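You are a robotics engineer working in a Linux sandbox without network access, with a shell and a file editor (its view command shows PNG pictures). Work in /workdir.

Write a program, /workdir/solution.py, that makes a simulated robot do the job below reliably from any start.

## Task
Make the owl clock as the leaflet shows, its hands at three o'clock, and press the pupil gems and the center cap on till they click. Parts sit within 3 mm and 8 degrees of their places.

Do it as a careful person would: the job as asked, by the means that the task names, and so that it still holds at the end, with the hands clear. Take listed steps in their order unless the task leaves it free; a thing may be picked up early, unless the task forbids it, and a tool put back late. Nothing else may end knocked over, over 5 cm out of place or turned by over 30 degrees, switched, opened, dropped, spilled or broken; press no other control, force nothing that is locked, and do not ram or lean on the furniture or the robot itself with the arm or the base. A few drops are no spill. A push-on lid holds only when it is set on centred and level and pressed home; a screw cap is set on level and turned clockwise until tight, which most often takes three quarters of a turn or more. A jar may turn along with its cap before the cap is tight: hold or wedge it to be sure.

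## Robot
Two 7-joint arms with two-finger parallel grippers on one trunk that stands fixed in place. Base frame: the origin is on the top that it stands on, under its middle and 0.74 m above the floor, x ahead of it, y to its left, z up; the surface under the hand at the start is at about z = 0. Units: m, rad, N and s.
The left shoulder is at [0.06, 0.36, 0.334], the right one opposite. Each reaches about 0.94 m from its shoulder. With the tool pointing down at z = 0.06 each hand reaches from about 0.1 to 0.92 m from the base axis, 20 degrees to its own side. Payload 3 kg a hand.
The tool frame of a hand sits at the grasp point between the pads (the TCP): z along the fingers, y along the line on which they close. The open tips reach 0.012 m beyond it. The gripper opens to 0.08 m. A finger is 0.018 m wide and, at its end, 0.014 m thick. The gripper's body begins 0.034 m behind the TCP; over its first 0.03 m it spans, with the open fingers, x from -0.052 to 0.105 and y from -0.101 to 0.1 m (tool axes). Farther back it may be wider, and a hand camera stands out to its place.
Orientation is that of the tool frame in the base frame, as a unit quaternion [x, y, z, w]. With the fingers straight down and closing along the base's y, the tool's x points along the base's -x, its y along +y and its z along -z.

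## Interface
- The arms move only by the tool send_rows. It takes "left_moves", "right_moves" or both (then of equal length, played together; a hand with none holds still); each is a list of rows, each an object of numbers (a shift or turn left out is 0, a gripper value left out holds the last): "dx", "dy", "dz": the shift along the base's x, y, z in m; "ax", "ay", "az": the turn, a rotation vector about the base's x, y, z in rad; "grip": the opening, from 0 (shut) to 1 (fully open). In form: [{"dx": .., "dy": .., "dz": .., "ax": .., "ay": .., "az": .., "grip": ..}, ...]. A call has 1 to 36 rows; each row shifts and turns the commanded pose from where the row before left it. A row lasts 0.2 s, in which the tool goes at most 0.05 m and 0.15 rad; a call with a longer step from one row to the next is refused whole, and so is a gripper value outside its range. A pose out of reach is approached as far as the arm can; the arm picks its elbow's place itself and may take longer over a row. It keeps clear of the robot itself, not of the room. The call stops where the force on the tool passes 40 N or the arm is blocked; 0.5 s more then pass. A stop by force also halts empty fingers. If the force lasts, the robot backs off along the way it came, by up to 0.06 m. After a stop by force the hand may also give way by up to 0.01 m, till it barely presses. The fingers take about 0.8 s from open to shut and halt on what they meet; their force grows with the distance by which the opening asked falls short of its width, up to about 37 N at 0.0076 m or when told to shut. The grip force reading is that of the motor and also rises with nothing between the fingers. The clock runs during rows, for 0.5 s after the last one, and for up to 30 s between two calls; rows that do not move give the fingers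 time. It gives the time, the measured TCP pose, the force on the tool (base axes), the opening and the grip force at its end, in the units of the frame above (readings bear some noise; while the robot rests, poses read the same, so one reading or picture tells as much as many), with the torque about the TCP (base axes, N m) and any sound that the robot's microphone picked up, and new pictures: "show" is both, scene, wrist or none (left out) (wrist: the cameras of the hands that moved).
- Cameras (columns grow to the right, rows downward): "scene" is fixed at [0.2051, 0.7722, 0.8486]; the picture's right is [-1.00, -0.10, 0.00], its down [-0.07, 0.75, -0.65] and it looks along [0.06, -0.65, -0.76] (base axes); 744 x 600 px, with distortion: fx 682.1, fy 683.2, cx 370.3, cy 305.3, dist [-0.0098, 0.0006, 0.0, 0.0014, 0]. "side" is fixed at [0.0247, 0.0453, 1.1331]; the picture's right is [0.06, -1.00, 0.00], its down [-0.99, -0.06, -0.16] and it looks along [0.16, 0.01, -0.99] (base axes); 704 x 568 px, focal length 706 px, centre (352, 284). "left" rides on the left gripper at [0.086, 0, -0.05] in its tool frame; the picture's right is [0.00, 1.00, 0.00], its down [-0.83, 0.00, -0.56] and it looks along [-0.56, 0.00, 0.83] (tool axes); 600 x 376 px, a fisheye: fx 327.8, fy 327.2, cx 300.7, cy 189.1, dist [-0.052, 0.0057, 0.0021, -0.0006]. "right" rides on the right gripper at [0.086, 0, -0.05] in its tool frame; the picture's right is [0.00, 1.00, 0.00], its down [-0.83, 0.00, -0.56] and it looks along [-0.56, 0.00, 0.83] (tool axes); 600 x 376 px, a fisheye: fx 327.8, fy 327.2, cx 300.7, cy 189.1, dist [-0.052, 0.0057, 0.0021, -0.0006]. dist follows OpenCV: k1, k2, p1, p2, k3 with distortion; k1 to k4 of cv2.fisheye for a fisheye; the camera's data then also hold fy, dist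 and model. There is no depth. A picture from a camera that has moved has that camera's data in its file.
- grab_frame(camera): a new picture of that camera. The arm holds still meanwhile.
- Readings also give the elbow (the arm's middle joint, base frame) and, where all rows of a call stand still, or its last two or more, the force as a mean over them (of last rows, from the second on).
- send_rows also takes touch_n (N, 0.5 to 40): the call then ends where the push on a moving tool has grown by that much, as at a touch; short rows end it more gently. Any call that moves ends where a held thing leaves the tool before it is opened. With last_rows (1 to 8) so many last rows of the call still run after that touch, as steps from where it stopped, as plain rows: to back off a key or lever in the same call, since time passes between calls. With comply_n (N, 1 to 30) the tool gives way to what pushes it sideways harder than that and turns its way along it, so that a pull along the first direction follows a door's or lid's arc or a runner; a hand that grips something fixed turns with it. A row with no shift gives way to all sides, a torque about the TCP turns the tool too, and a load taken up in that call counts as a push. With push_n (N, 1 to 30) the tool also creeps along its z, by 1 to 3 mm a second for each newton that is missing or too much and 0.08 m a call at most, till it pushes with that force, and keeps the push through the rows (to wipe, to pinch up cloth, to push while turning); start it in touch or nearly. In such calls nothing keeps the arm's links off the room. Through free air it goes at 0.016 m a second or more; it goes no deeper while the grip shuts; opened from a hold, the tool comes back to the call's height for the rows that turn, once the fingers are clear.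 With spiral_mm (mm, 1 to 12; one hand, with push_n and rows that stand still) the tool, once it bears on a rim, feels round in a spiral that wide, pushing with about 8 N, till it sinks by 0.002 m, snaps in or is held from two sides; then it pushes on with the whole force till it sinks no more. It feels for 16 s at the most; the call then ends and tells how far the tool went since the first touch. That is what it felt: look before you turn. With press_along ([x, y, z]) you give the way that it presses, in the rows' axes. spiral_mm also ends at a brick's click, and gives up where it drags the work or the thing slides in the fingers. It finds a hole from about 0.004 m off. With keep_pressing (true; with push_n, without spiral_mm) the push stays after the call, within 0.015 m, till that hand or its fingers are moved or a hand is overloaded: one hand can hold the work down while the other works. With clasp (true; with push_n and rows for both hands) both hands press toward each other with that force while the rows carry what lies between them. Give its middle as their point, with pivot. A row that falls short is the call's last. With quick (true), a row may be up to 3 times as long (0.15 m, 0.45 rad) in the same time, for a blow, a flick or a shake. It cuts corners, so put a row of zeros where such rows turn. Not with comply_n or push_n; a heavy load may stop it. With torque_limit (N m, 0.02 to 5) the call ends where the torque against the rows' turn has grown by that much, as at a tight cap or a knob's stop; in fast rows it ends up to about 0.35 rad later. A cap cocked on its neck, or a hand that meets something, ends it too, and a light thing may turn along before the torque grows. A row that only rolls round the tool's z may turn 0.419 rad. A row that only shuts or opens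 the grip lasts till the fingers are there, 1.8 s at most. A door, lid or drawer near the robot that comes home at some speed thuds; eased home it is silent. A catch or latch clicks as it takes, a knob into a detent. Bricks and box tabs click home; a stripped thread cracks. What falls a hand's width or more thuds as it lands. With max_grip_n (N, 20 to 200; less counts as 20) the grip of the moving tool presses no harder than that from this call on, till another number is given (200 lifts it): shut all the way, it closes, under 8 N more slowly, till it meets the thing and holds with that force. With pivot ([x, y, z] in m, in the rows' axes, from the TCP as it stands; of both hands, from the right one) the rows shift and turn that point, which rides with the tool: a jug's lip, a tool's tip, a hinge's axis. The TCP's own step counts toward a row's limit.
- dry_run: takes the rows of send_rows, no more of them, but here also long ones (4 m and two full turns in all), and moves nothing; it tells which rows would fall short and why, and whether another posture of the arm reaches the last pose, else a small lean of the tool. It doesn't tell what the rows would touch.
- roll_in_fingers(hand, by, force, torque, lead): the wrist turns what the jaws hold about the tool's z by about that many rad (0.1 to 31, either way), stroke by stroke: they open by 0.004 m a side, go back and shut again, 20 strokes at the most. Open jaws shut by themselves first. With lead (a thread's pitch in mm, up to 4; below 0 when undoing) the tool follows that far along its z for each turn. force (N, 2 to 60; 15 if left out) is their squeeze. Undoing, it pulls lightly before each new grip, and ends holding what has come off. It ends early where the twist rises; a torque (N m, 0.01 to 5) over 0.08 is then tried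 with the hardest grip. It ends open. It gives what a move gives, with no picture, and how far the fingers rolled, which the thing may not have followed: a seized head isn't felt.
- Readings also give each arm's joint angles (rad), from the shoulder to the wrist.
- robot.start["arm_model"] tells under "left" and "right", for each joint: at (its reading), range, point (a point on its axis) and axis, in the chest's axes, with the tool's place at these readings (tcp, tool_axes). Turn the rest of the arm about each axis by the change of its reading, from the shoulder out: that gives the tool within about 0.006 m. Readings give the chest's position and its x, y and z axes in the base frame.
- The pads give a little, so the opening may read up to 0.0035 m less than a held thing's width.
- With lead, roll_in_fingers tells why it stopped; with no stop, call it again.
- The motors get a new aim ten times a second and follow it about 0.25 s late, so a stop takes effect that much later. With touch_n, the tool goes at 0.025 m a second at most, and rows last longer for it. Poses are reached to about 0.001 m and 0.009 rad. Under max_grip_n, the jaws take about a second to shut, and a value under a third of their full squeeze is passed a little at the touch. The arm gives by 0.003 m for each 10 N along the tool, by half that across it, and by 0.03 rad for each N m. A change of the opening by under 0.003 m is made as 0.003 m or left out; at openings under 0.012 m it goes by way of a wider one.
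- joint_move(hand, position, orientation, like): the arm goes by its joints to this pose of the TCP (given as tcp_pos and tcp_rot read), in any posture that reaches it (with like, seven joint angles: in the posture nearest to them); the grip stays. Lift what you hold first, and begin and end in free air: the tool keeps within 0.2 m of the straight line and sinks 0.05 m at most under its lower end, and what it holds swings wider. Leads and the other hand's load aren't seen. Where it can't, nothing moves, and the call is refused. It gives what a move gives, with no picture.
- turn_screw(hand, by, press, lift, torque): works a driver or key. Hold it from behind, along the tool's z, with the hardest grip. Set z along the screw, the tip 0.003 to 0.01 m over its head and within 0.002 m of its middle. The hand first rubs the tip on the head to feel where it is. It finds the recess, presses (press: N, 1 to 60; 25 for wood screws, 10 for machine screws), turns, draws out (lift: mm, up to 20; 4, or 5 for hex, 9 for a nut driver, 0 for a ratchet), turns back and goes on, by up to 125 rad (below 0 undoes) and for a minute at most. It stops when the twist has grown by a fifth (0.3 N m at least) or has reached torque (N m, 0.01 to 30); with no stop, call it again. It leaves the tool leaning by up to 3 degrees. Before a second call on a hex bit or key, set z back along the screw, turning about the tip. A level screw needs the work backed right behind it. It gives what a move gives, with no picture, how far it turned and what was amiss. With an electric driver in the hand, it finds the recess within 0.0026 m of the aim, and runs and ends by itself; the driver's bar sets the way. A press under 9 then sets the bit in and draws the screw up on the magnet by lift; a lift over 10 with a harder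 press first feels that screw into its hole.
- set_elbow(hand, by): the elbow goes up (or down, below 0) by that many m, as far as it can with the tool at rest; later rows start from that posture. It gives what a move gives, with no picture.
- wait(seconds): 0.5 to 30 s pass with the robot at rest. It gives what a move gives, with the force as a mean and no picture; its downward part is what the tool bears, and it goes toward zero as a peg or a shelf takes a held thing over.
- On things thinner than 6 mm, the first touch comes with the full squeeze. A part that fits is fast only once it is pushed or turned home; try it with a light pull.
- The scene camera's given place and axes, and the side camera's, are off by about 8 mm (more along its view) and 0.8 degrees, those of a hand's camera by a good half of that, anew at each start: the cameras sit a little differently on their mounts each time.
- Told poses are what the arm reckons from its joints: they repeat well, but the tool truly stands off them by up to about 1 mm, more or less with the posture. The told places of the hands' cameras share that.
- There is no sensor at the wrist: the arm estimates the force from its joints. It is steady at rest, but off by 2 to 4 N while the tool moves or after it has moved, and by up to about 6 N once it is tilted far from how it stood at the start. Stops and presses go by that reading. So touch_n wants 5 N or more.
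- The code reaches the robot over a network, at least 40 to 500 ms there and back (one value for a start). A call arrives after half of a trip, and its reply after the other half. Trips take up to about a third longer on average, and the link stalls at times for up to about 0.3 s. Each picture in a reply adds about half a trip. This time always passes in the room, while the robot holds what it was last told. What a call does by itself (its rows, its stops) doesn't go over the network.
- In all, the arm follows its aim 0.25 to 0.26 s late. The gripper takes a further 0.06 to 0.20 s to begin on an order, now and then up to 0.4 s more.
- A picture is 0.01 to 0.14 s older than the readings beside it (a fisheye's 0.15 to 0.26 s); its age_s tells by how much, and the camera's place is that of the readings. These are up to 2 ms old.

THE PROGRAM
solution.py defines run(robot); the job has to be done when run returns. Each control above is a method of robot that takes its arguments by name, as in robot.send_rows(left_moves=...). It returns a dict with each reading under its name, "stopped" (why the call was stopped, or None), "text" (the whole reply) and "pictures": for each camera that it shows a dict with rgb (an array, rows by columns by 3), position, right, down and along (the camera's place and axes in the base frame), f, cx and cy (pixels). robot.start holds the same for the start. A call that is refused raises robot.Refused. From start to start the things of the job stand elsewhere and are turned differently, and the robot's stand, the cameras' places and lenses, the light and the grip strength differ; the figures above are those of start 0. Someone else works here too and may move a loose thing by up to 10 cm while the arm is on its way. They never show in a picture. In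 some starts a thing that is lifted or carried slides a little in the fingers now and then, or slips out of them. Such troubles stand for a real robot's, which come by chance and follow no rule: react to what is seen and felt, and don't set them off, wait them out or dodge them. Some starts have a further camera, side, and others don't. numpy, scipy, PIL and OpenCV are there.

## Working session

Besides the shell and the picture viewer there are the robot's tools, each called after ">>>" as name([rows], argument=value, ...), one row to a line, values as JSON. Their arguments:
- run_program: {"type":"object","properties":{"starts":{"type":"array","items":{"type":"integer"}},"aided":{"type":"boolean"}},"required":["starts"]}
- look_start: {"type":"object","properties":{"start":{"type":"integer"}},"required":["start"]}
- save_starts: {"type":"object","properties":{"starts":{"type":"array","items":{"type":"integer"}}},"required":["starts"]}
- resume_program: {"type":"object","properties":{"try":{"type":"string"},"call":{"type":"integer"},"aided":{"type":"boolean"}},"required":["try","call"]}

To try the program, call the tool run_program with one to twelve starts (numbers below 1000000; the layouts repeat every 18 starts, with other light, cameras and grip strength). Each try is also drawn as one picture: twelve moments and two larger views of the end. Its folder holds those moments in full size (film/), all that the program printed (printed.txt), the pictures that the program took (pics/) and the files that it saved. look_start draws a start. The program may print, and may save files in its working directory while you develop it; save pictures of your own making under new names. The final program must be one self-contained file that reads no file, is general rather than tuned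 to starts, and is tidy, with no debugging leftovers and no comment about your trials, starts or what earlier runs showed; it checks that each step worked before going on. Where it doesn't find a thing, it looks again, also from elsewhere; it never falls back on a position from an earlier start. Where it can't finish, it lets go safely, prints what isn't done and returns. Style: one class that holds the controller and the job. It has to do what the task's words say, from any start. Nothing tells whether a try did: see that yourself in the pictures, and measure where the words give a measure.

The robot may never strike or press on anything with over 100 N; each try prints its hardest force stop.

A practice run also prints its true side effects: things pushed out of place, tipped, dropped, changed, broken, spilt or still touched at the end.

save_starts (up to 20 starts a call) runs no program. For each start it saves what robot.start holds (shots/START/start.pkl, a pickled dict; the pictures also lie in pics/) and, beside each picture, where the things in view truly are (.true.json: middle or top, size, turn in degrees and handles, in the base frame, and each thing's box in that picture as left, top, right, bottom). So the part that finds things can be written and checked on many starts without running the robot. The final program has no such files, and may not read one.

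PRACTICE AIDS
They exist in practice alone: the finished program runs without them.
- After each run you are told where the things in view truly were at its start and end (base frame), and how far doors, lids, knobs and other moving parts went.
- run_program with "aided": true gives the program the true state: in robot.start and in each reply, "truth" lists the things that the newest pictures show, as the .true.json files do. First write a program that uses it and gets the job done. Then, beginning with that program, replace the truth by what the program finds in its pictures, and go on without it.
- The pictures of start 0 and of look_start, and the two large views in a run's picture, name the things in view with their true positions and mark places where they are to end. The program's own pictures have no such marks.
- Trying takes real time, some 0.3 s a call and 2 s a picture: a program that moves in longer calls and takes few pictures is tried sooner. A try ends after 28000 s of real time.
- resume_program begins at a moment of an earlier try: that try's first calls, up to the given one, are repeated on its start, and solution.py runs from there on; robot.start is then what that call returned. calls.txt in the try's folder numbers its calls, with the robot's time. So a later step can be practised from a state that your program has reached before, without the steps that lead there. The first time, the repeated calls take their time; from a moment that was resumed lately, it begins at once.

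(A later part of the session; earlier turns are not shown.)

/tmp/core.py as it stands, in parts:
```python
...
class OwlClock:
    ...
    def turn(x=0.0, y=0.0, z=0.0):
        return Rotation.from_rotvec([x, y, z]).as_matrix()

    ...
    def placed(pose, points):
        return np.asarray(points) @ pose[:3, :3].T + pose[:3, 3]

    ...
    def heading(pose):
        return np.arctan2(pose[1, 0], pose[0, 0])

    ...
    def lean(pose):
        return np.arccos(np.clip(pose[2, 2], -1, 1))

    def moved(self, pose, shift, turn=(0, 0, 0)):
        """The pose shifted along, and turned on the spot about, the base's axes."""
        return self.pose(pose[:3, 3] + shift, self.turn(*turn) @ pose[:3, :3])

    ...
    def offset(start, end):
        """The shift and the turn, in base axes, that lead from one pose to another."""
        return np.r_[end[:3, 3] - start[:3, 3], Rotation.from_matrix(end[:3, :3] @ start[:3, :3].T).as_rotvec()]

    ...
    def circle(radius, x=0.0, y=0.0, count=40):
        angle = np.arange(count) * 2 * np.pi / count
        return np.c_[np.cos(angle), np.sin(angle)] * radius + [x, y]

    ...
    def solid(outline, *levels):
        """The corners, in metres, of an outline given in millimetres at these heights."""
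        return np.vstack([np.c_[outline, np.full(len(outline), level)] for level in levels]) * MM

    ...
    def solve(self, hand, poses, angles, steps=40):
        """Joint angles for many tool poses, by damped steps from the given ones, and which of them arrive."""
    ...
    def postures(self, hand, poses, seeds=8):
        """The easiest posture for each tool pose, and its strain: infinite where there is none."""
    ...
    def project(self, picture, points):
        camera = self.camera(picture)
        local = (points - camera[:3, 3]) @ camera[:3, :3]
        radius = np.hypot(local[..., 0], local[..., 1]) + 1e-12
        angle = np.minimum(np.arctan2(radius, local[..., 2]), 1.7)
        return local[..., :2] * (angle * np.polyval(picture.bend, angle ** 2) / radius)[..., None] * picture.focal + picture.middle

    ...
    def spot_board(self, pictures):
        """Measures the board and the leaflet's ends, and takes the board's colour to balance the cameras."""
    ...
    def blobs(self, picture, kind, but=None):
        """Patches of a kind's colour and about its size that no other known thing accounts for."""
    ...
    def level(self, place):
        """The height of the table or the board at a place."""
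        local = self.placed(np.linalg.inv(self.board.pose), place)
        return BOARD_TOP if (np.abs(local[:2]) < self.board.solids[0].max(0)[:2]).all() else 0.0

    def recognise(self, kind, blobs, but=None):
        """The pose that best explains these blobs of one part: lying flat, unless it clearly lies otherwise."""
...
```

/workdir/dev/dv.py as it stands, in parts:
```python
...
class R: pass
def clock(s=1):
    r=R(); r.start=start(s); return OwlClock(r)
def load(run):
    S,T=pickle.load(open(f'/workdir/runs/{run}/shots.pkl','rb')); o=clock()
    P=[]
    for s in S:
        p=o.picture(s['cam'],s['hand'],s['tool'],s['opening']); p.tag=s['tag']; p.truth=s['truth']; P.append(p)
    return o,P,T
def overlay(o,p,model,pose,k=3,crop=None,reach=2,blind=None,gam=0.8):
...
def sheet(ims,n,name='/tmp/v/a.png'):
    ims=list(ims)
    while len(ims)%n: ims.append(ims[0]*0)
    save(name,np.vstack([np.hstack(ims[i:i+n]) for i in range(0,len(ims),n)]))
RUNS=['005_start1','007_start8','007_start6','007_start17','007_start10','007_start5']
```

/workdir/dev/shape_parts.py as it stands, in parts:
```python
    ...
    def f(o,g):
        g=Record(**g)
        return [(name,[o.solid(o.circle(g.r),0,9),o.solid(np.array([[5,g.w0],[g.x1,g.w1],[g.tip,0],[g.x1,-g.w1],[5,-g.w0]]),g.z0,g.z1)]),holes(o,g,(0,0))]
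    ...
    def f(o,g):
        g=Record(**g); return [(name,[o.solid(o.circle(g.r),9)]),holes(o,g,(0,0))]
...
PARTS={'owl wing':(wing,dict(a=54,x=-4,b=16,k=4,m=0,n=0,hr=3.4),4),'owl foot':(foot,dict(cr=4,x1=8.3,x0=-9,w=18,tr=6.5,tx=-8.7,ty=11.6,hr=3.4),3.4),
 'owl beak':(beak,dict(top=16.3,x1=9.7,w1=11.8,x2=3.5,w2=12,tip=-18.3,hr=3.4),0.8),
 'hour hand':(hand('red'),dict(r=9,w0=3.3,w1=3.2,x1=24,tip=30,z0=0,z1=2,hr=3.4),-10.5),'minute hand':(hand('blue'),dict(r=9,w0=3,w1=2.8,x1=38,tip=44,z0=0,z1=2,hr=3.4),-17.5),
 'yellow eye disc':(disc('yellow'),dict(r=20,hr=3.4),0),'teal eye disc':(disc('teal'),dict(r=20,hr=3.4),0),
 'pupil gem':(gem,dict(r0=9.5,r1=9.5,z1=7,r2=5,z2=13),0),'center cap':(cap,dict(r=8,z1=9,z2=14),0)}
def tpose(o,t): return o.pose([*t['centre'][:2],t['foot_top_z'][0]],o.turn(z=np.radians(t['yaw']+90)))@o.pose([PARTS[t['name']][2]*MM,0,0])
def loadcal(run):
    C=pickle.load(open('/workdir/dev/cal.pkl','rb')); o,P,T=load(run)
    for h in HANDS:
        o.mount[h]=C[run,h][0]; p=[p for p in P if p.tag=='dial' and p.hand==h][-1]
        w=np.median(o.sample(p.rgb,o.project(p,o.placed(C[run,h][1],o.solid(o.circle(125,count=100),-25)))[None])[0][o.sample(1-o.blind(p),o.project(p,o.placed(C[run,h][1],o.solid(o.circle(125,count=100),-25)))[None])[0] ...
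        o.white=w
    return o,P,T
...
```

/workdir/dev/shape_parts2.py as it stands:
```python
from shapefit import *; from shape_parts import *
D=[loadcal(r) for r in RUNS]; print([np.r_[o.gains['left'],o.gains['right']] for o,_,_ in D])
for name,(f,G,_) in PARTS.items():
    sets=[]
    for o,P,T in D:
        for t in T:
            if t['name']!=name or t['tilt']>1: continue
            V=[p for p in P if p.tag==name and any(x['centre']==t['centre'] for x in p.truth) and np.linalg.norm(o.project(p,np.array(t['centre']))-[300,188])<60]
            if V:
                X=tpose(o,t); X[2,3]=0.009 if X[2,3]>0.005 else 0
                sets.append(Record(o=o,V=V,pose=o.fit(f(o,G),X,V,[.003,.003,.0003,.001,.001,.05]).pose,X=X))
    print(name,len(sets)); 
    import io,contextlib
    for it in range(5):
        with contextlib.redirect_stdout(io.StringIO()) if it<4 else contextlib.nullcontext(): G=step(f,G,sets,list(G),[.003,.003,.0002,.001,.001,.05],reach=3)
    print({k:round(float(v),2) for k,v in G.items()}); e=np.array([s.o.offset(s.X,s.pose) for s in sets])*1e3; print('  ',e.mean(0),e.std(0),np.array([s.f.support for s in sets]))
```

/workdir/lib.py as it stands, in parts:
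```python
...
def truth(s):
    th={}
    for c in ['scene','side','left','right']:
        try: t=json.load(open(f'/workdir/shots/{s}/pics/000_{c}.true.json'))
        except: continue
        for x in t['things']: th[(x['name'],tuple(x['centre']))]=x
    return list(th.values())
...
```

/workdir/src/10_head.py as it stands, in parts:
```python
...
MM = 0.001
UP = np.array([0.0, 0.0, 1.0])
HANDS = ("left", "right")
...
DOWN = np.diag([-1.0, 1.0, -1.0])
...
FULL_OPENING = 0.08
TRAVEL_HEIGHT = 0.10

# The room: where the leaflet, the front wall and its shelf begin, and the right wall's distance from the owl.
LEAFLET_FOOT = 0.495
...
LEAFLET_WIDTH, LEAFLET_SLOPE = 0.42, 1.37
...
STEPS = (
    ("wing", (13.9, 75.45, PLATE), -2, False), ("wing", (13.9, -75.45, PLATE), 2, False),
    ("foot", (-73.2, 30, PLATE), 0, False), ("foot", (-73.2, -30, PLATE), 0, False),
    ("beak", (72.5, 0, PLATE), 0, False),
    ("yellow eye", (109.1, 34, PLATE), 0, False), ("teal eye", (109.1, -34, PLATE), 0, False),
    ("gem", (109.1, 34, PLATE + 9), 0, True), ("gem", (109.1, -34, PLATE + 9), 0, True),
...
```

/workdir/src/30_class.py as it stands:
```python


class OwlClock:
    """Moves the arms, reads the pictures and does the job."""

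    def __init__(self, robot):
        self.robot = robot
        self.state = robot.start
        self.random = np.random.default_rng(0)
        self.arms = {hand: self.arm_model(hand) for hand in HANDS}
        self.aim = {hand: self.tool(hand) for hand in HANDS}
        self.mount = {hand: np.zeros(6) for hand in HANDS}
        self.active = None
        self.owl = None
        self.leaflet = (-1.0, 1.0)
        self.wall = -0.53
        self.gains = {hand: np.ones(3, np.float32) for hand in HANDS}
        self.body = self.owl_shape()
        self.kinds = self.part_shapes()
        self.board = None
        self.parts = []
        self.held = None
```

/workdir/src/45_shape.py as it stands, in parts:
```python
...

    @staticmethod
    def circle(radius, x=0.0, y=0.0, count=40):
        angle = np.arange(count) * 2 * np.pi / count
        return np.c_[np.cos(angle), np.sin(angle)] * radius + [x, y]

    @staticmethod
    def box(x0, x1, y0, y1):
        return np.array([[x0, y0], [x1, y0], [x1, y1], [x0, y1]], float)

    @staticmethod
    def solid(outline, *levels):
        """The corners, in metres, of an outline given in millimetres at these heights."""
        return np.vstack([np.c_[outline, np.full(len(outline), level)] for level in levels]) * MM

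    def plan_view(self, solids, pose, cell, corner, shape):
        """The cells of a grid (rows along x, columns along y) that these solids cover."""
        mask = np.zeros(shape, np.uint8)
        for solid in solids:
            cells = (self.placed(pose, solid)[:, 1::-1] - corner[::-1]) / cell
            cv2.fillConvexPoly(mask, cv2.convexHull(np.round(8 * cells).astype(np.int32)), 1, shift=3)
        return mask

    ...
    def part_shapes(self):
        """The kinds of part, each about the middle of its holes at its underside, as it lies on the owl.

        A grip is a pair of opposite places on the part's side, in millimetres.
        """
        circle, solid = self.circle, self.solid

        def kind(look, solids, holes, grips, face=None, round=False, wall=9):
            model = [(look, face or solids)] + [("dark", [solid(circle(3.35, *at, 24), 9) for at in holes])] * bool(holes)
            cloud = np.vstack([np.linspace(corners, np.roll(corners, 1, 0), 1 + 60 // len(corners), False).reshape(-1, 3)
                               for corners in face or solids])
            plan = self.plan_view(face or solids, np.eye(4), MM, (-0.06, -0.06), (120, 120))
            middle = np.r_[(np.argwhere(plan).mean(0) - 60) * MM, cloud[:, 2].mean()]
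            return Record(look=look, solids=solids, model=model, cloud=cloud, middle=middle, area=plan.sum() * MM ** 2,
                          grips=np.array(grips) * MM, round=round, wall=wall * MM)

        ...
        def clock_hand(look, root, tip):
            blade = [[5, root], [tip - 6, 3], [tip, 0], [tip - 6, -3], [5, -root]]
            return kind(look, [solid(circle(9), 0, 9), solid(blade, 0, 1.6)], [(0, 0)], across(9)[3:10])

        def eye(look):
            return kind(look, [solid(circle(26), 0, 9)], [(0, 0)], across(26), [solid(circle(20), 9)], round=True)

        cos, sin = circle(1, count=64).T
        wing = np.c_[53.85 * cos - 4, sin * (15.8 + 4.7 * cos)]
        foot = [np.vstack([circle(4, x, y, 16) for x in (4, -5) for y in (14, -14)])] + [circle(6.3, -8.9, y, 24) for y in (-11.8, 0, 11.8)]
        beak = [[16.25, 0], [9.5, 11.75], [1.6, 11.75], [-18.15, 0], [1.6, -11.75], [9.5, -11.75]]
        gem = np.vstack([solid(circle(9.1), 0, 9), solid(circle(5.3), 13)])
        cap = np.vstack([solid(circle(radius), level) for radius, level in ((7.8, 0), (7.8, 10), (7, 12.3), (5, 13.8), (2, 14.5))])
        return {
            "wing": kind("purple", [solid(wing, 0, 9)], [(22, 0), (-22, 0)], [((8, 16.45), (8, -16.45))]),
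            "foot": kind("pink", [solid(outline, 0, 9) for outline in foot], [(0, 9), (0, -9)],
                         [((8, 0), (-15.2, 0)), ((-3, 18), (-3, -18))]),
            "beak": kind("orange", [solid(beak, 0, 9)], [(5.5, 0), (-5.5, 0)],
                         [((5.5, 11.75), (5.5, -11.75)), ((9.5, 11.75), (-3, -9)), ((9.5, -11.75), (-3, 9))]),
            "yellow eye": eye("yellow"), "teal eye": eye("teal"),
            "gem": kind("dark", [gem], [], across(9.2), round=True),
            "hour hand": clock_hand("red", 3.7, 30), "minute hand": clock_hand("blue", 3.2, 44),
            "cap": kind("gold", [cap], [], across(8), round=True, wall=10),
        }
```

```bash
cd /workdir/dev; cat > t_rec.py <<'E'
from shape_parts import *
import time
NM={'wing':'owl wing','foot':'owl foot','beak':'owl beak','yellow eye':'yellow eye disc','teal eye':'teal eye disc','gem':'pupil gem','hour hand':'hour hand','minute hand':'minute hand','cap':'center cap'}
MN={v:k for k,v in NM.items()}; ims=[]; C=pickle.load(open('cal.pkl','rb')); tt=[]
for run in RUNS:
    o,P,T=loadcal(run); o.owl=C[run,'right'][1]; o.spot_board([p for p in P if p.tag=='survey' and p.hand=='right']); s=run
    for t in T:
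        if t['name'] not in MN: continue
        k=o.kinds[MN[t['name']]]; B=[]
        V=[p for p in P if p.tag==t['name'] and np.linalg.norm(o.project(p,np.array(t['centre']))-[300,188])<60]
        for p in V:
            b=[b for b in o.blobs(p,k) if np.linalg.norm(b.place-t['centre'])<0.02]; B+=b[:1]
        if len(B)<len(V) or not B: s+=' | %s blobs %d/%d'%(t['name'],len(B),len(V))
        if not B: continue
        t0=time.time(); f=o.recognise(k,B); tt.append(time.time()-t0)
        v=np.vstack(k.solids); c=o.placed(f.pose,(v.min(0)+v.max(0))/2); e=np.linalg.norm(c-t['centre'])*1e3; tilt=np.degrees(o.lean(f.pose))
        dy=0 if k.round else (np.degrees(o.heading(f.pose))-t['yaw']-90+180)%360-180
        if e>2 or abs(dy)>2 or t['tilt'] or not f.flat or f.support<0.8:
            s+=' | %s v%d tilt %d/%.0f e%.1f dy%.0f s%.2f'%(MN[t['name']],len(B),t['tilt'],tilt,e,dy,f.support)
            if t['tilt']>15 or f.support<0.8: ims+=[overlay(o,b.picture,k.model,f.pose,2.2 if 'hand' not in t['name'] else 1.5,220) for b in B]
    print(s)
print(np.mean(tt),np.max(tt)); sheet(ims[:24],6)
E
rm -f /tmp/v/a.png; python3 t_rec.py
```

```text
005_start1 | hour hand v2 tilt 90/90 e2.1 dy90 s0.93
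007_start8 | wing v2 tilt 9/9 e1.9 dy-0 s1.00 | wing v2 tilt 0/0 e2.1 dy-0 s0.90 | hour hand v2 tilt 17/17 e1.4 dy-1 s0.93 | minute hand v1 tilt 43/0 e8.6 dy-8 s0.50
007_start6 | foot v2 tilt 30/28 e1.2 dy5 s0.97 | wing v2 tilt 0/0 e3.1 dy0 s0.97
007_start17 | wing v2 tilt 10/10 e0.4 dy0 s1.00 | wing v2 tilt 0/1 e1.1 dy-0 s1.00 | minute hand v2 tilt 90/87 e1.5 dy90 s0.77 | cap v2 tilt 0/0 e0.6 dy0 s0.75
007_start10 | owl beak blobs 0/2
007_start5 | minute hand v2 tilt 17/16 e1.4 dy-3 s0.94 | pupil gem blobs 1/2 | gem v1 tilt 0/0 e1.1 dy0 s0.78
0.23443544078880632 0.7146761417388916
```

View /tmp/v/a.png

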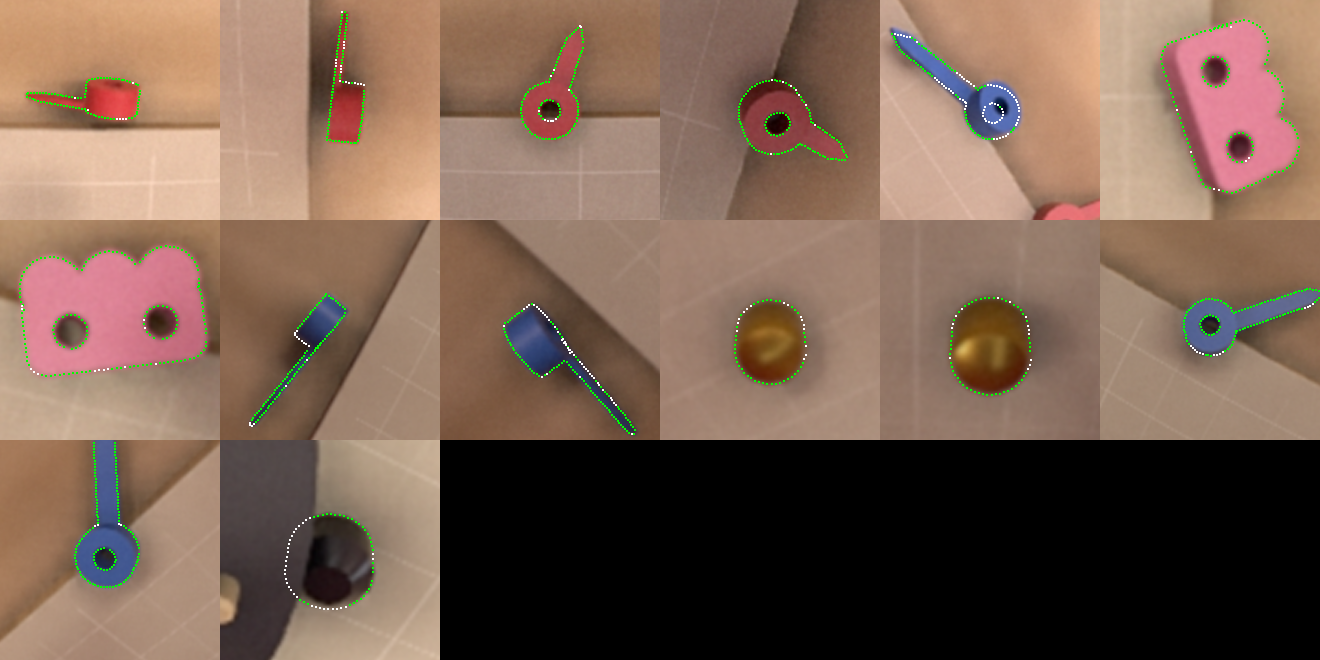

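```bash
cd /workdir/dev; python3 - <<'E'
t=open('shape_parts2.py').read()
t=t.replace("for name,(f,G,_) in PARTS.items():","""def cap2(o,g):
    g=Record(**g); return [('gold',[np.vstack([o.solid(o.circle(r),z) for r,z in((g.r,0),(g.r,g.z1),(7,g.z2),(5.3,g.z3),(3,g.z4))])])]
for name,(f,G,_) in {'center cap':(cap2,dict(r=8,z1=10,z2=12.3,z3=13.8,z4=14.5),0),'pupil gem':PARTS['pupil gem']}.items():""").replace("range(5)","range(8)").replace("it<4","it<7")
exec(t)
E
```

```text
[array([0.88, 1.04, 1.12, 0.89, 1.03, 1.11]), array([0.89, 1.05, 1.08, 0.9 , 1.05, 1.08]), array([0.89, 1.04, 1.09, 0.9 , 1.04, 1.08]), array([0.88, 1.05, 1.1 , 0.89, 1.04, 1.1 ]), array([0.91, 1.03, 1.07, 0.88, 1.04, 1.11]), array([0.89, 1.03, 1.1 , 0.91, 1.03, 1.08])]
center cap 6
support 0.866 rms 0.274 maxstep 0.02 bias 0.01
{'r': 7.77, 'z1': 8.71, 'z2': 12.13, 'z3': 13.8, 'z4': 14.5}
   [  0.12   0.3   -0.23  -0.05  -0.07 -22.31] [ 0.64  0.61  0.27  0.06  0.11 33.49] [0.87 0.89 0.94 0.77 0.86 0.86]
pupil gem 12
support 0.927 rms 0.281 maxstep 0.01 bias -0.00
{'r0': 8.94, 'r1': 9.25, 'z1': 9.18, 'r2': 5.3, 'z2': 13.28}
   [  0.15   0.17  -0.38   0.06   0.01 -12.6 ] [ 0.43  0.59  0.45  0.17  0.17 32.45] [1.   0.98 0.98 0.94 0.97 1.   0.92 0.95 0.98 0.98 0.45 0.97]
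```

```bash
cd /workdir; python3 - <<'E'
p='src/45_shape.py'; t=open(p).read()
t=t.replace("((7.8, 0), (7.8, 10), (7, 12.3), (5, 13.8), (2, 14.5))","((7.8, 0), (7.8, 9), (7, 12.1), (5, 13.7), (2, 14.3))")
t=t.replace("across(9)[3:10]","across(9)").replace("round=True, wall=10)","round=True)").replace(", round=False, wall=9)",", round=False)").replace(", wall=wall * MM)",")")
t=t.replace("np.vstack([solid(circle(9.1), 0, 9), solid(circle(5.3), 13)])","np.vstack([solid(circle(9), 0), solid(circle(9.25), 9.1), solid(circle(5.3), 13.2)])")
t=t.replace("""            cloud = np.vstack([np.linspace(corners, np.roll(corners, 1, 0), 1 + 60 // len(corners), False).reshape(-1, 3)
                               for corners in face or solids])
""","""            cloud = self.cloud(face or solids)
""").replace("cloud=cloud, middle","cloud=cloud, skin=self.cloud(solids), middle")
t=t.replace("""    def plan_view(""",'''    @staticmethod
    def cloud(solids):
        """Points along the edges of these solids."""
        return np.vstack([np.linspace(corners, np.roll(corners, 1, 0), 1 + 70 // len(corners), False).reshape(-1, 3)
                          for corners in solids])

    @staticmethod
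    def lattice(*values):
        """Every combination of these values, one in a row."""
        return np.stack(np.meshgrid(*values, indexing="ij"), -1).reshape(-1, len(values))

    def plan_view(''')
open(p,'w').write(t)
p='src/10_head.py'; t=open(p).read()
t=t.replace("TRAVEL_HEIGHT = 0.10\n","""TIP, PAD = 12.3 * MM, 8.5 * MM
TIP_GAP, JAW_GAP, WALL = 2 * MM, 5 * MM, 9 * MM
TRAVEL_HEIGHT = 0.115
""")
open(p,'w').write(t)
E
cat > src/80_plan.py <<'E'

    # ------------------------------------------------------------------ choosing a grasp

    def seat(self, step):
        """Where a step's part belongs, in the owl's frame."""
        return self.pose(np.array(step[1]) * MM, self.turn(z=np.radians(step[2])))

    def terrain(self, middle, but=None, cell=MM, half=0.18):
        """A map of the heights round a place, with all that is known but one part."""
        corner, shape = middle[:2] - half, (round(2 * half / cell),) * 2
        x, y = np.mgrid[:shape[0], :shape[1]] * cell + corner[:, None, None]
        heights = np.where((y > self.leaflet[0]) & (y < self.leaflet[1]), np.maximum(x - LEAFLET_FOOT, 0) * LEAFLET_SLOPE, 0)
        things = [(self.board.solids, self.board.pose)] + [(solids, self.owl) for _, solids in (self.body[0], *self.body[-2:])]
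        for solids, pose in things + [(part.kind.solids, part.pose) for part in self.parts if part is not but]:
            for solid in solids:
                heights = np.maximum(heights, self.plan_view([solid], pose, cell, corner, shape) * self.placed(pose, solid)[:, 2].max())
        return Record(corner=corner, cell=cell, heights=heights.astype(np.float32))

    def headroom(self, terrain, poses, points, margin):
        """For each pose, the least height of these points over all that lies within a margin of them."""
        size = 2 * round(margin / terrain.cell) + 1
        heights = cv2.dilate(terrain.heights, cv2.getStructuringElement(cv2.MORPH_ELLIPSE, (size, size)))
        points = points @ poses[:, :3, :3].transpose(0, 2, 1) + poses[:, None, :3, 3]
        cells = np.clip(np.round((points[..., :2] - terrain.corner) / terrain.cell).astype(int), 0, len(heights) - 1)
        return (points[..., 2] - heights[cells[..., 0], cells[..., 1]]).min(1)

    def gripper_room(self, terrain, poses, widths):
        """How far the gripper could sink from each pose, with its fingers round a part of that width."""
        across = [-9, -4.5, 0, 4.5, 9]
        finger = np.vstack([self.lattice(across, [-3, 1, 5, 9, 12], [TIP / MM]), self.lattice(across, [-3, 8, 18], [-10]),
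                            self.lattice([-11, 0, 11], [0, 14, 27], [-32])]) * MM
        fingers = finger + (widths[:, None, None] / 2 + JAW_GAP) * np.array([0, 1, 0])
        body = np.vstack([self.lattice(np.linspace(-32, 32, 5), np.linspace(-101, 101, 14), [-34]),
                          self.lattice([-52], [-40, -20, 0, 20, 40], [-55]), self.lattice([72, 88, 105], [-20, 0, 20], [-36])]) * MM
        return np.minimum(self.headroom(terrain, poses, np.concatenate([fingers, fingers * [1, -1, 1]], 1), 2 * MM),
                          self.headroom(terrain, poses, body, 7 * MM) - 4 * MM)

    def grasps(self, part):
        """Ways to hold a part where it lies, cheapest first: tool poses, widths, costs, and whether each is true."""
        kind, axes = part.kind, part.pose[:3, :3]
        grips = np.concatenate([kind.grips, kind.grips[:, ::-1]])
        pitches, levellings = [-0.3, -0.15, 0, 0.15, 0.3, 0.5, 0.7], [0] if part.flat else [0, 0.35, 0.7]
        grip, pitch, levelling, slide = self.lattice(range(len(grips)), pitches, levellings, np.array([0, 4, -4, 7, -7]) * MM).T
        ends = np.concatenate([grips[grip.astype(int)], np.zeros((len(grip), 2, 1))], 2) @ axes.T + part.pose[:3, 3]
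        walls = ends[:, :, None] + np.linspace(0.05, 0.95, 10)[:, None] * WALL * axes[:, 2]
        span = ends[:, 1] - ends[:, 0]
        widths = np.linalg.norm(span, axis=1)
        slant = np.arcsin(span[:, 2] / widths)
        heading = np.arctan2(-span[:, 0], span[:, 1])
        poses = np.tile(np.eye(4), (len(grip), 1, 1))
        poses[:, :3, :3] = Rotation.from_euler("ZXY", np.c_[heading, slant * (1 - levelling), pitch]).as_matrix() @ DOWN
        corner = np.c_[np.sign(pitch) * -PAD * np.minimum(np.abs(pitch) / 0.8, 1) + slide, 0 * pitch, np.full(len(grip), TIP)]
        depth = np.maximum(WALL / 2 - TIP_GAP - PAD * np.abs(np.sin(pitch)) * (1 - np.abs(pitch)), 0.6 * WALL * np.sin(self.lean(part.pose)))
        poses[:, :3, 3] = walls.mean((1, 2)) - UP * depth[:, None] - np.einsum("nij,nj->ni", poses[:, :3, :3], corner)
        rise = np.maximum(0.8 * TIP_GAP - self.gripper_room(self.terrain(part.pose[:3, 3], part), poses, widths), 0)
        poses[:, 2, 3] += rise

        def local(points):
            return (points - poses[:, None, :3, 3]) @ poses[:, :3, :3]

        pad = local(walls.reshape(len(grip), -1, 3))
        held = ((np.abs(pad[..., 0]) < PAD) & (pad[..., 2] < TIP - MM)).reshape(len(grip), 2, -1).mean(2).min(1)
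        skin = np.abs(local(self.placed(part.pose, kind.skin)) - [0, 0, TIP - 0.03])
        fouled = ((skin[..., 0] < PAD + 1.2 * MM) & (skin[..., 2] < 0.0305) & (skin[..., 1] > widths[:, None] / 2 + 3.5 * MM)).any(1)
        true = np.isin(grip % len(kind.grips), range(kind.true_grips))
        costs = 1.5 * np.abs(pitch) + 150 * np.abs(slide) + 5 * np.maximum(0.7 - held, 0) + 4 * np.abs(slant) * levelling + np.abs(slant) + ~true
        costs[fouled | (held < 0.35) | (np.abs(slant) > 0.7)] = np.inf
        best = costs.reshape(-1, 5 * len(levellings)).argmin(1) + np.arange(0, len(grip), 5 * len(levellings))
        best = best[np.argsort(costs[best])][:np.isfinite(costs[best]).sum()]
        exact = true & (np.abs(pitch) < 0.31) & (np.abs(slide) < 5 * MM) & part.flat
        return [Record(pose=poses[k], width=widths[k], cost=costs[k], exact=exact[k],
                       hold=np.linalg.inv(poses[k]) @ self.moved(part.pose, (0, 0, 0), -slant[k] * levelling[k] * self.turn(z=heading[k])[:, 0]))
                for k in best]

    def overhead(self, pose):
        return self.moved(pose, UP * max(TRAVEL_HEIGHT - pose[2, 3], 0.06))

    def approaches(self, hand, poses):
        """For each pose: the posture from which the tool can go straight down to it, and the strain on that way."""
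        low, strain = self.postures(hand, np.array(poses))
        high, arrived = self.solve(hand, np.array([self.overhead(pose) for pose in poses]), low, 15)
        return high, np.where(arrived, np.maximum(strain, self.strain(hand, high)), np.inf)

    def seatings(self, part, grasp, step):
        """Tool poses that set the held part on its seat, with their costs."""
        turns = np.arange(0, 2 * np.pi, np.pi / 8) if part.kind.round else [0]
        poses = np.array([self.owl @ self.seat(step) @ self.pose(axes=self.turn(z=turn)) @ np.linalg.inv(grasp.hold) for turn in turns])
        room = self.gripper_room(self.owl_terrain, poses, np.full(len(poses), grasp.width))
        return [(0.1 * (1 + pose[0, 0]), pose) for pose in poses[room > 0.4 * TIP_GAP]]

    def clearings(self, part):
        """A few roomy places on the board, in easy reach, where the part can be laid down, with their maps."""
        terrain = self.terrain(self.board.pose[:3, 3], part, 4 * MM, 0.36)
        room = cv2.distanceTransform((np.abs(terrain.heights - self.board.pose[2, 3]) < MM).astype(np.uint8), cv2.DIST_L2, 5) * 4 * MM
        x, y = np.mgrid[:len(room), :len(room)] * 4 * MM + terrain.corner[:, None, None]
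        reach = np.linalg.norm(part.kind.skin, axis=1).max()
        worth, places = np.minimum(room, reach + 0.035) - 0.15 * np.abs(x - 0.33) - 0.04 * np.abs(y), []
        for _ in range(2):
            at = np.unravel_index(worth.argmax(), worth.shape)
            places.append(np.array([x[at], y[at], self.board.pose[2, 3]]))
            worth[np.hypot(x - x[at], y - y[at]) < 0.08] = -1
        return [(place, self.terrain(place, part)) for place in places]

    def layings(self, part, grasp, step, clearings):
        """Tool poses that lay the held part on the board, face up and turned much as on the owl, with their costs."""
        heading, pitch = self.lattice(np.arange(0, 2 * np.pi, np.pi / 8), [-0.3, -0.15, 0, 0.15, 0.3, 0.5, 0.7]).T
        poses = np.tile(np.eye(4), (len(pitch), 1, 1))
        poses[:, :3, :3] = Rotation.from_euler("ZY", np.c_[heading, pitch]).as_matrix() @ DOWN
        lying = poses @ grasp.hold
        lean = np.arccos(np.clip(lying[:, 2, 2], -1, 1))
        askew = np.abs(np.angle(np.exp(1j * (np.arctan2(lying[:, 1, 0], lying[:, 0, 0]) - self.heading(self.owl @ self.seat(step))))))
        costs = 3 * lean + 0.3 * np.abs(pitch) + 0.2 * askew * (not part.kind.round) + 0.1 * (1 + poses[:, 0, 0])
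        lowest = (part.kind.skin @ lying[:, 2, :3].T).min(0) + lying[:, 2, 3]
        options = []
        for place, terrain in clearings:
            poses[:, :3, 3] = place - np.c_[lying[:, :2, 3], lowest]
            room = np.minimum(self.gripper_room(terrain, poses, np.full(len(poses), grasp.width)) - 0.3 * TIP_GAP,
                              self.headroom(terrain, poses @ grasp.hold, part.kind.skin, 8 * MM) + MM)
            options += [(costs[k], poses[k].copy()) for k in np.flatnonzero((room > 0) & (lean < 0.9))]
        return sorted(options, key=lambda option: option[0])[:16]

    def plan(self, part, step, detour):
        """The easiest way to take the part to its seat or, at the cost `detour`, to a better place on the board."""
        grasps, clearings, best = self.grasps(part), self.clearings(part), Record(cost=np.inf)
        self.owl_terrain = self.terrain(self.placed(self.owl, self.seat(step)[:3, 3]), part)
        for first in range(0, len(grasps), 24):
            batch = grasps[first:first + 24]
            picks = []
            for hand in HANDS * bool(batch[0].cost < best.cost):
                above, strain = self.approaches(hand, [grasp.pose for grasp in batch])
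                picks += [(grasp.cost + strain[k] + 0.3 * (hand != self.active) + self.setbacks(hand, grasp.pose), hand, grasp, above[k])
                          for k, grasp in enumerate(batch)]
            for cost, hand, grasp, above in sorted(picks, key=lambda pick: pick[0])[:8]:
                for final in (True, False):
                    base = cost + (0 if final else detour)
                    if base + 0.15 >= best.cost or final and not grasp.exact:
                        continue
                    options = self.seatings(part, grasp, step) if final else self.layings(part, grasp, step, clearings)
                    if options:
                        over, strain = self.approaches(hand, [pose for _, pose in options])
                        totals = [base + extra + strain[k] + self.setbacks(hand, pose) for k, (extra, pose) in enumerate(options)]
                        k = np.argmin(totals)
                        if totals[k] < best.cost:
                            best = Record(cost=totals[k], hand=hand, grasp=grasp, above=above, final=final, put=options[k][1], over=over[k])
        return best if np.isfinite(best.cost) else None

    def setbacks(self, hand, pose):
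        """An added cost for poses like those that this arm failed to reach."""
        return 3 * sum(arm == hand and np.linalg.norm(self.offset(failed, pose) * [1, 1, 1, 0.15, 0.15, 0.15]) < 0.04
                       for arm, failed in self.failures)
E
python3 - <<'E'
p='/workdir/src/30_class.py'; t=open(p).read()
t+="        self.failures = []\n"
open(p,'w').write(t)
p='/workdir/src/45_shape.py'; t=open(p).read()
t=t.replace("face=None, round=False)","face=None, round=False, rough=())").replace("grips=np.array(grips) * MM, round=round)","grips=np.array([*grips, *rough]) * MM, true_grips=len(grips), round=round)")
t=t.replace("""[((5.5, 11.75), (5.5, -11.75)), ((9.5, 11.75), (-3, -9)), ((9.5, -11.75), (-3, 9))]),""","""[((5.5, 11.75), (5.5, -11.75))], rough=[((9.5, 11.75), (-3, -9)), ((9.5, -11.75), (-3, 9))]),""")
t=t.replace("in millimetres.\n        \"\"\"\n        circle, solid = self","in millimetres; a rough one only serves to move it about.\n        \"\"\"\n        circle, solid = self")
open(p,'w').write(t)
E
cat > dev/t_plan.py <<'E'
from shape_parts import *
import time
NM={'wing':'owl wing','foot':'owl foot','beak':'owl beak','yellow eye':'yellow eye disc','teal eye':'teal eye disc','gem':'pupil gem','hour hand':'hour hand','minute hand':'minute hand','cap':'center cap'}
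MN={v:k for k,v in NM.items()}
def world(s):
    o=clock(s); T=truth(s); b=np.array([t for t in T if 'body' in t['name']][0]['centre']); lf=[t for t in T if 'leaflet' in t['name']][0]['centre']
    o.owl=o.pose([b[0]-0.035,b[1],0.034]); o.board=Record(solids=[o.solid(o.box(-160,160,-330,330),0)],pose=o.pose([*b[:2],0.009])); o.wall=b[1]-0.71; o.leaflet=lf[1]+np.array([-.22,.22])
    for t in T:
        if t['name'] not in MN: continue
        k=o.kinds[MN[t['name']]]; X=tpose(o,t); X[2,3]=o.level(np.array(t['centre']))
        if t['tilt']>1:
            c=np.array(t['centre']); v=np.vstack(k.solids); m=(v.min(0)+v.max(0))/2; a=np.radians(t['tilt']); Z=o.turn(z=np.radians(t['yaw']+90))
            if t['tilt']>80: R=o.turn(z=np.radians(t['yaw']+180))@o.turn(y=0.15)@o.turn(x=-a if s==1 else a)
            else: R=(o.turn(y=-a) if c[0]<0.17 else o.turn(x=-a*np.sign(c[1]-b[1])))@Z
            X=o.pose(c-R@m,R); X[2,3]-=o.placed(X,v)[:,2].min()
        o.parts.append(Record(name=MN[t['name']],kind=k,pose=X,flat=t['tilt']<=1,fitted=False))
    return o
if __name__=='__main__':
  for s in map(int,sys.argv[1:]):
    o=world(s); out=''; t0=time.time()
    for step in STEPS:
        goal=o.owl@o.seat(step); part=min([p for p in o.parts if p.name==step[0] and not p.fitted],key=lambda p:np.linalg.norm(p.pose[:3,3]-goal[:3,3]))
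        out+=' '+step[0][:4]+':'
        for n in range(3):
            p=o.plan(part,step,2+2*n)
            if p is None: out+='NONE(%d)'%len(o.grasps(part)); break
            o.active=p.hand; out+=p.hand[0]+('' if p.final else 's')+('%.1f'%p.cost if p.cost>1 else '')
            if p.final: break
            X=p.put@p.grasp.hold; part.pose=o.pose([*X[:2,3],0.009],o.turn(z=o.heading(X))); part.flat=True; out+='>'
        part.pose=goal; part.fitted=True
    print(s,'%.0fs'%(time.time()-t0),out,flush=True)
E
cd dev; export OMP_NUM_THREADS=1 OPENBLAS_NUM_THREADS=1; (python3 t_plan.py 0 1 2 3 4 5 6 7 8 > /tmp/p1.txt 2>&1 &  sleep 2; python3 t_plan.py 9 10 11 12 13 14 15 16 17 > /tmp/p2.txt 2>&1; wait); cat /tmp/p1.txt /tmp/p2.txt
```

```text
0 4s  wing:ls6.2>l wing:l foot:r4.2 foot:ls5.8>l beak:l yell:l teal:r gem:r gem:r hour:l minu:l cap:l
1 3s  wing:r wing:l foot:NONE(21) foot:r3.4 beak:l yell:l teal:l gem:r gem:r hour:NONE(1) minu:l2.1 cap:l
2 4s  wing:r wing:r2.7 foot:rs4.0>r foot:r3.1 beak:l yell:l teal:l gem:r gem:r hour:l2.5 minu:l1.7 cap:l
3 3s  wing:r2.0 wing:l foot:l2.0 foot:r1.1 beak:l yell:l teal:l gem:r gem:r hour:l minu:l2.7 cap:l
4 4s  wing:r wing:ls3.2>l foot:ls4.0>l foot:r1.4 beak:l yell:l teal:l gem:r gem:r hour:l minu:l1.7 cap:l
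5 7s  wing:r wing:l foot:r3.1 foot:r5.3 beak:r yell:r teal:r gem:r gem:r hour:l minu:ls2.8>l cap:l
6 7s  wing:r1.6 wing:l foot:rs4.2>r foot:rs4.4>r beak:l yell:l teal:l gem:l gem:r hour:l1.9 minu:ls7.7>r cap:l
7 7s  wing:rs3.2>r wing:l1.7 foot:r3.6 foot:r2.4 beak:r yell:r teal:r gem:r gem:r hour:ls3.6>r minu:l3.0 cap:l
8 10s  wing:rs5.3>r wing:l1.1 foot:r2.4 foot:rs4.6>r beak:rs3.6>r yell:r teal:r gem:r gem:r hour:ls4.4>r minu:ls7.4>r cap:l
9 3s  wing:l1.9 wing:l1.1 foot:r foot:r3.7 beak:r yell:r teal:r gem:r gem:r hour:NONE(0) minu:l2.8 cap:l
10 3s  wing:r wing:l foot:r1.4 foot:r2.1 beak:l yell:l teal:l gem:r gem:r hour:l3.3 minu:l cap:l
11 4s  wing:r1.9 wing:l foot:r foot:r3.1 beak:l yell:l teal:l gem:r gem:r hour:l minu:l2.7 cap:l
12 5s  wing:l4.2 wing:l foot:r1.9 foot:r3.7 beak:r yell:r teal:l gem:l2.3 gem:r2.6 hour:r minu:NONE(0) cap:r
13 5s  wing:rs3.2>r wing:l foot:l3.5 foot:rs4.1>l beak:l yell:l teal:r gem:r gem:r hour:ls3.9>r minu:l cap:l
14 6s  wing:r1.7 wing:ls2.7>l foot:rs4.8>r foot:rs7.3>l1.1 beak:l yell:l teal:r gem:r gem:r hour:r minu:r2.5 cap:l
15 6s  wing:l2.1 wing:l foot:NONE(28) foot:rs5.5>r1.7 beak:r yell:r teal:r gem:r gem:r hour:l minu:l cap:l
16 6s  wing:r wing:l foot:r foot:rs4.1>l1.4 beak:l yell:l teal:l gem:l gem:r hour:l minu:l4.1 cap:l
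17 6s  wing:ls4.6>l wing:l foot:r2.4 foot:r4.4 beak:r yell:r teal:r gem:r gem:r hour:l minu:ls7.2>l cap:l
```

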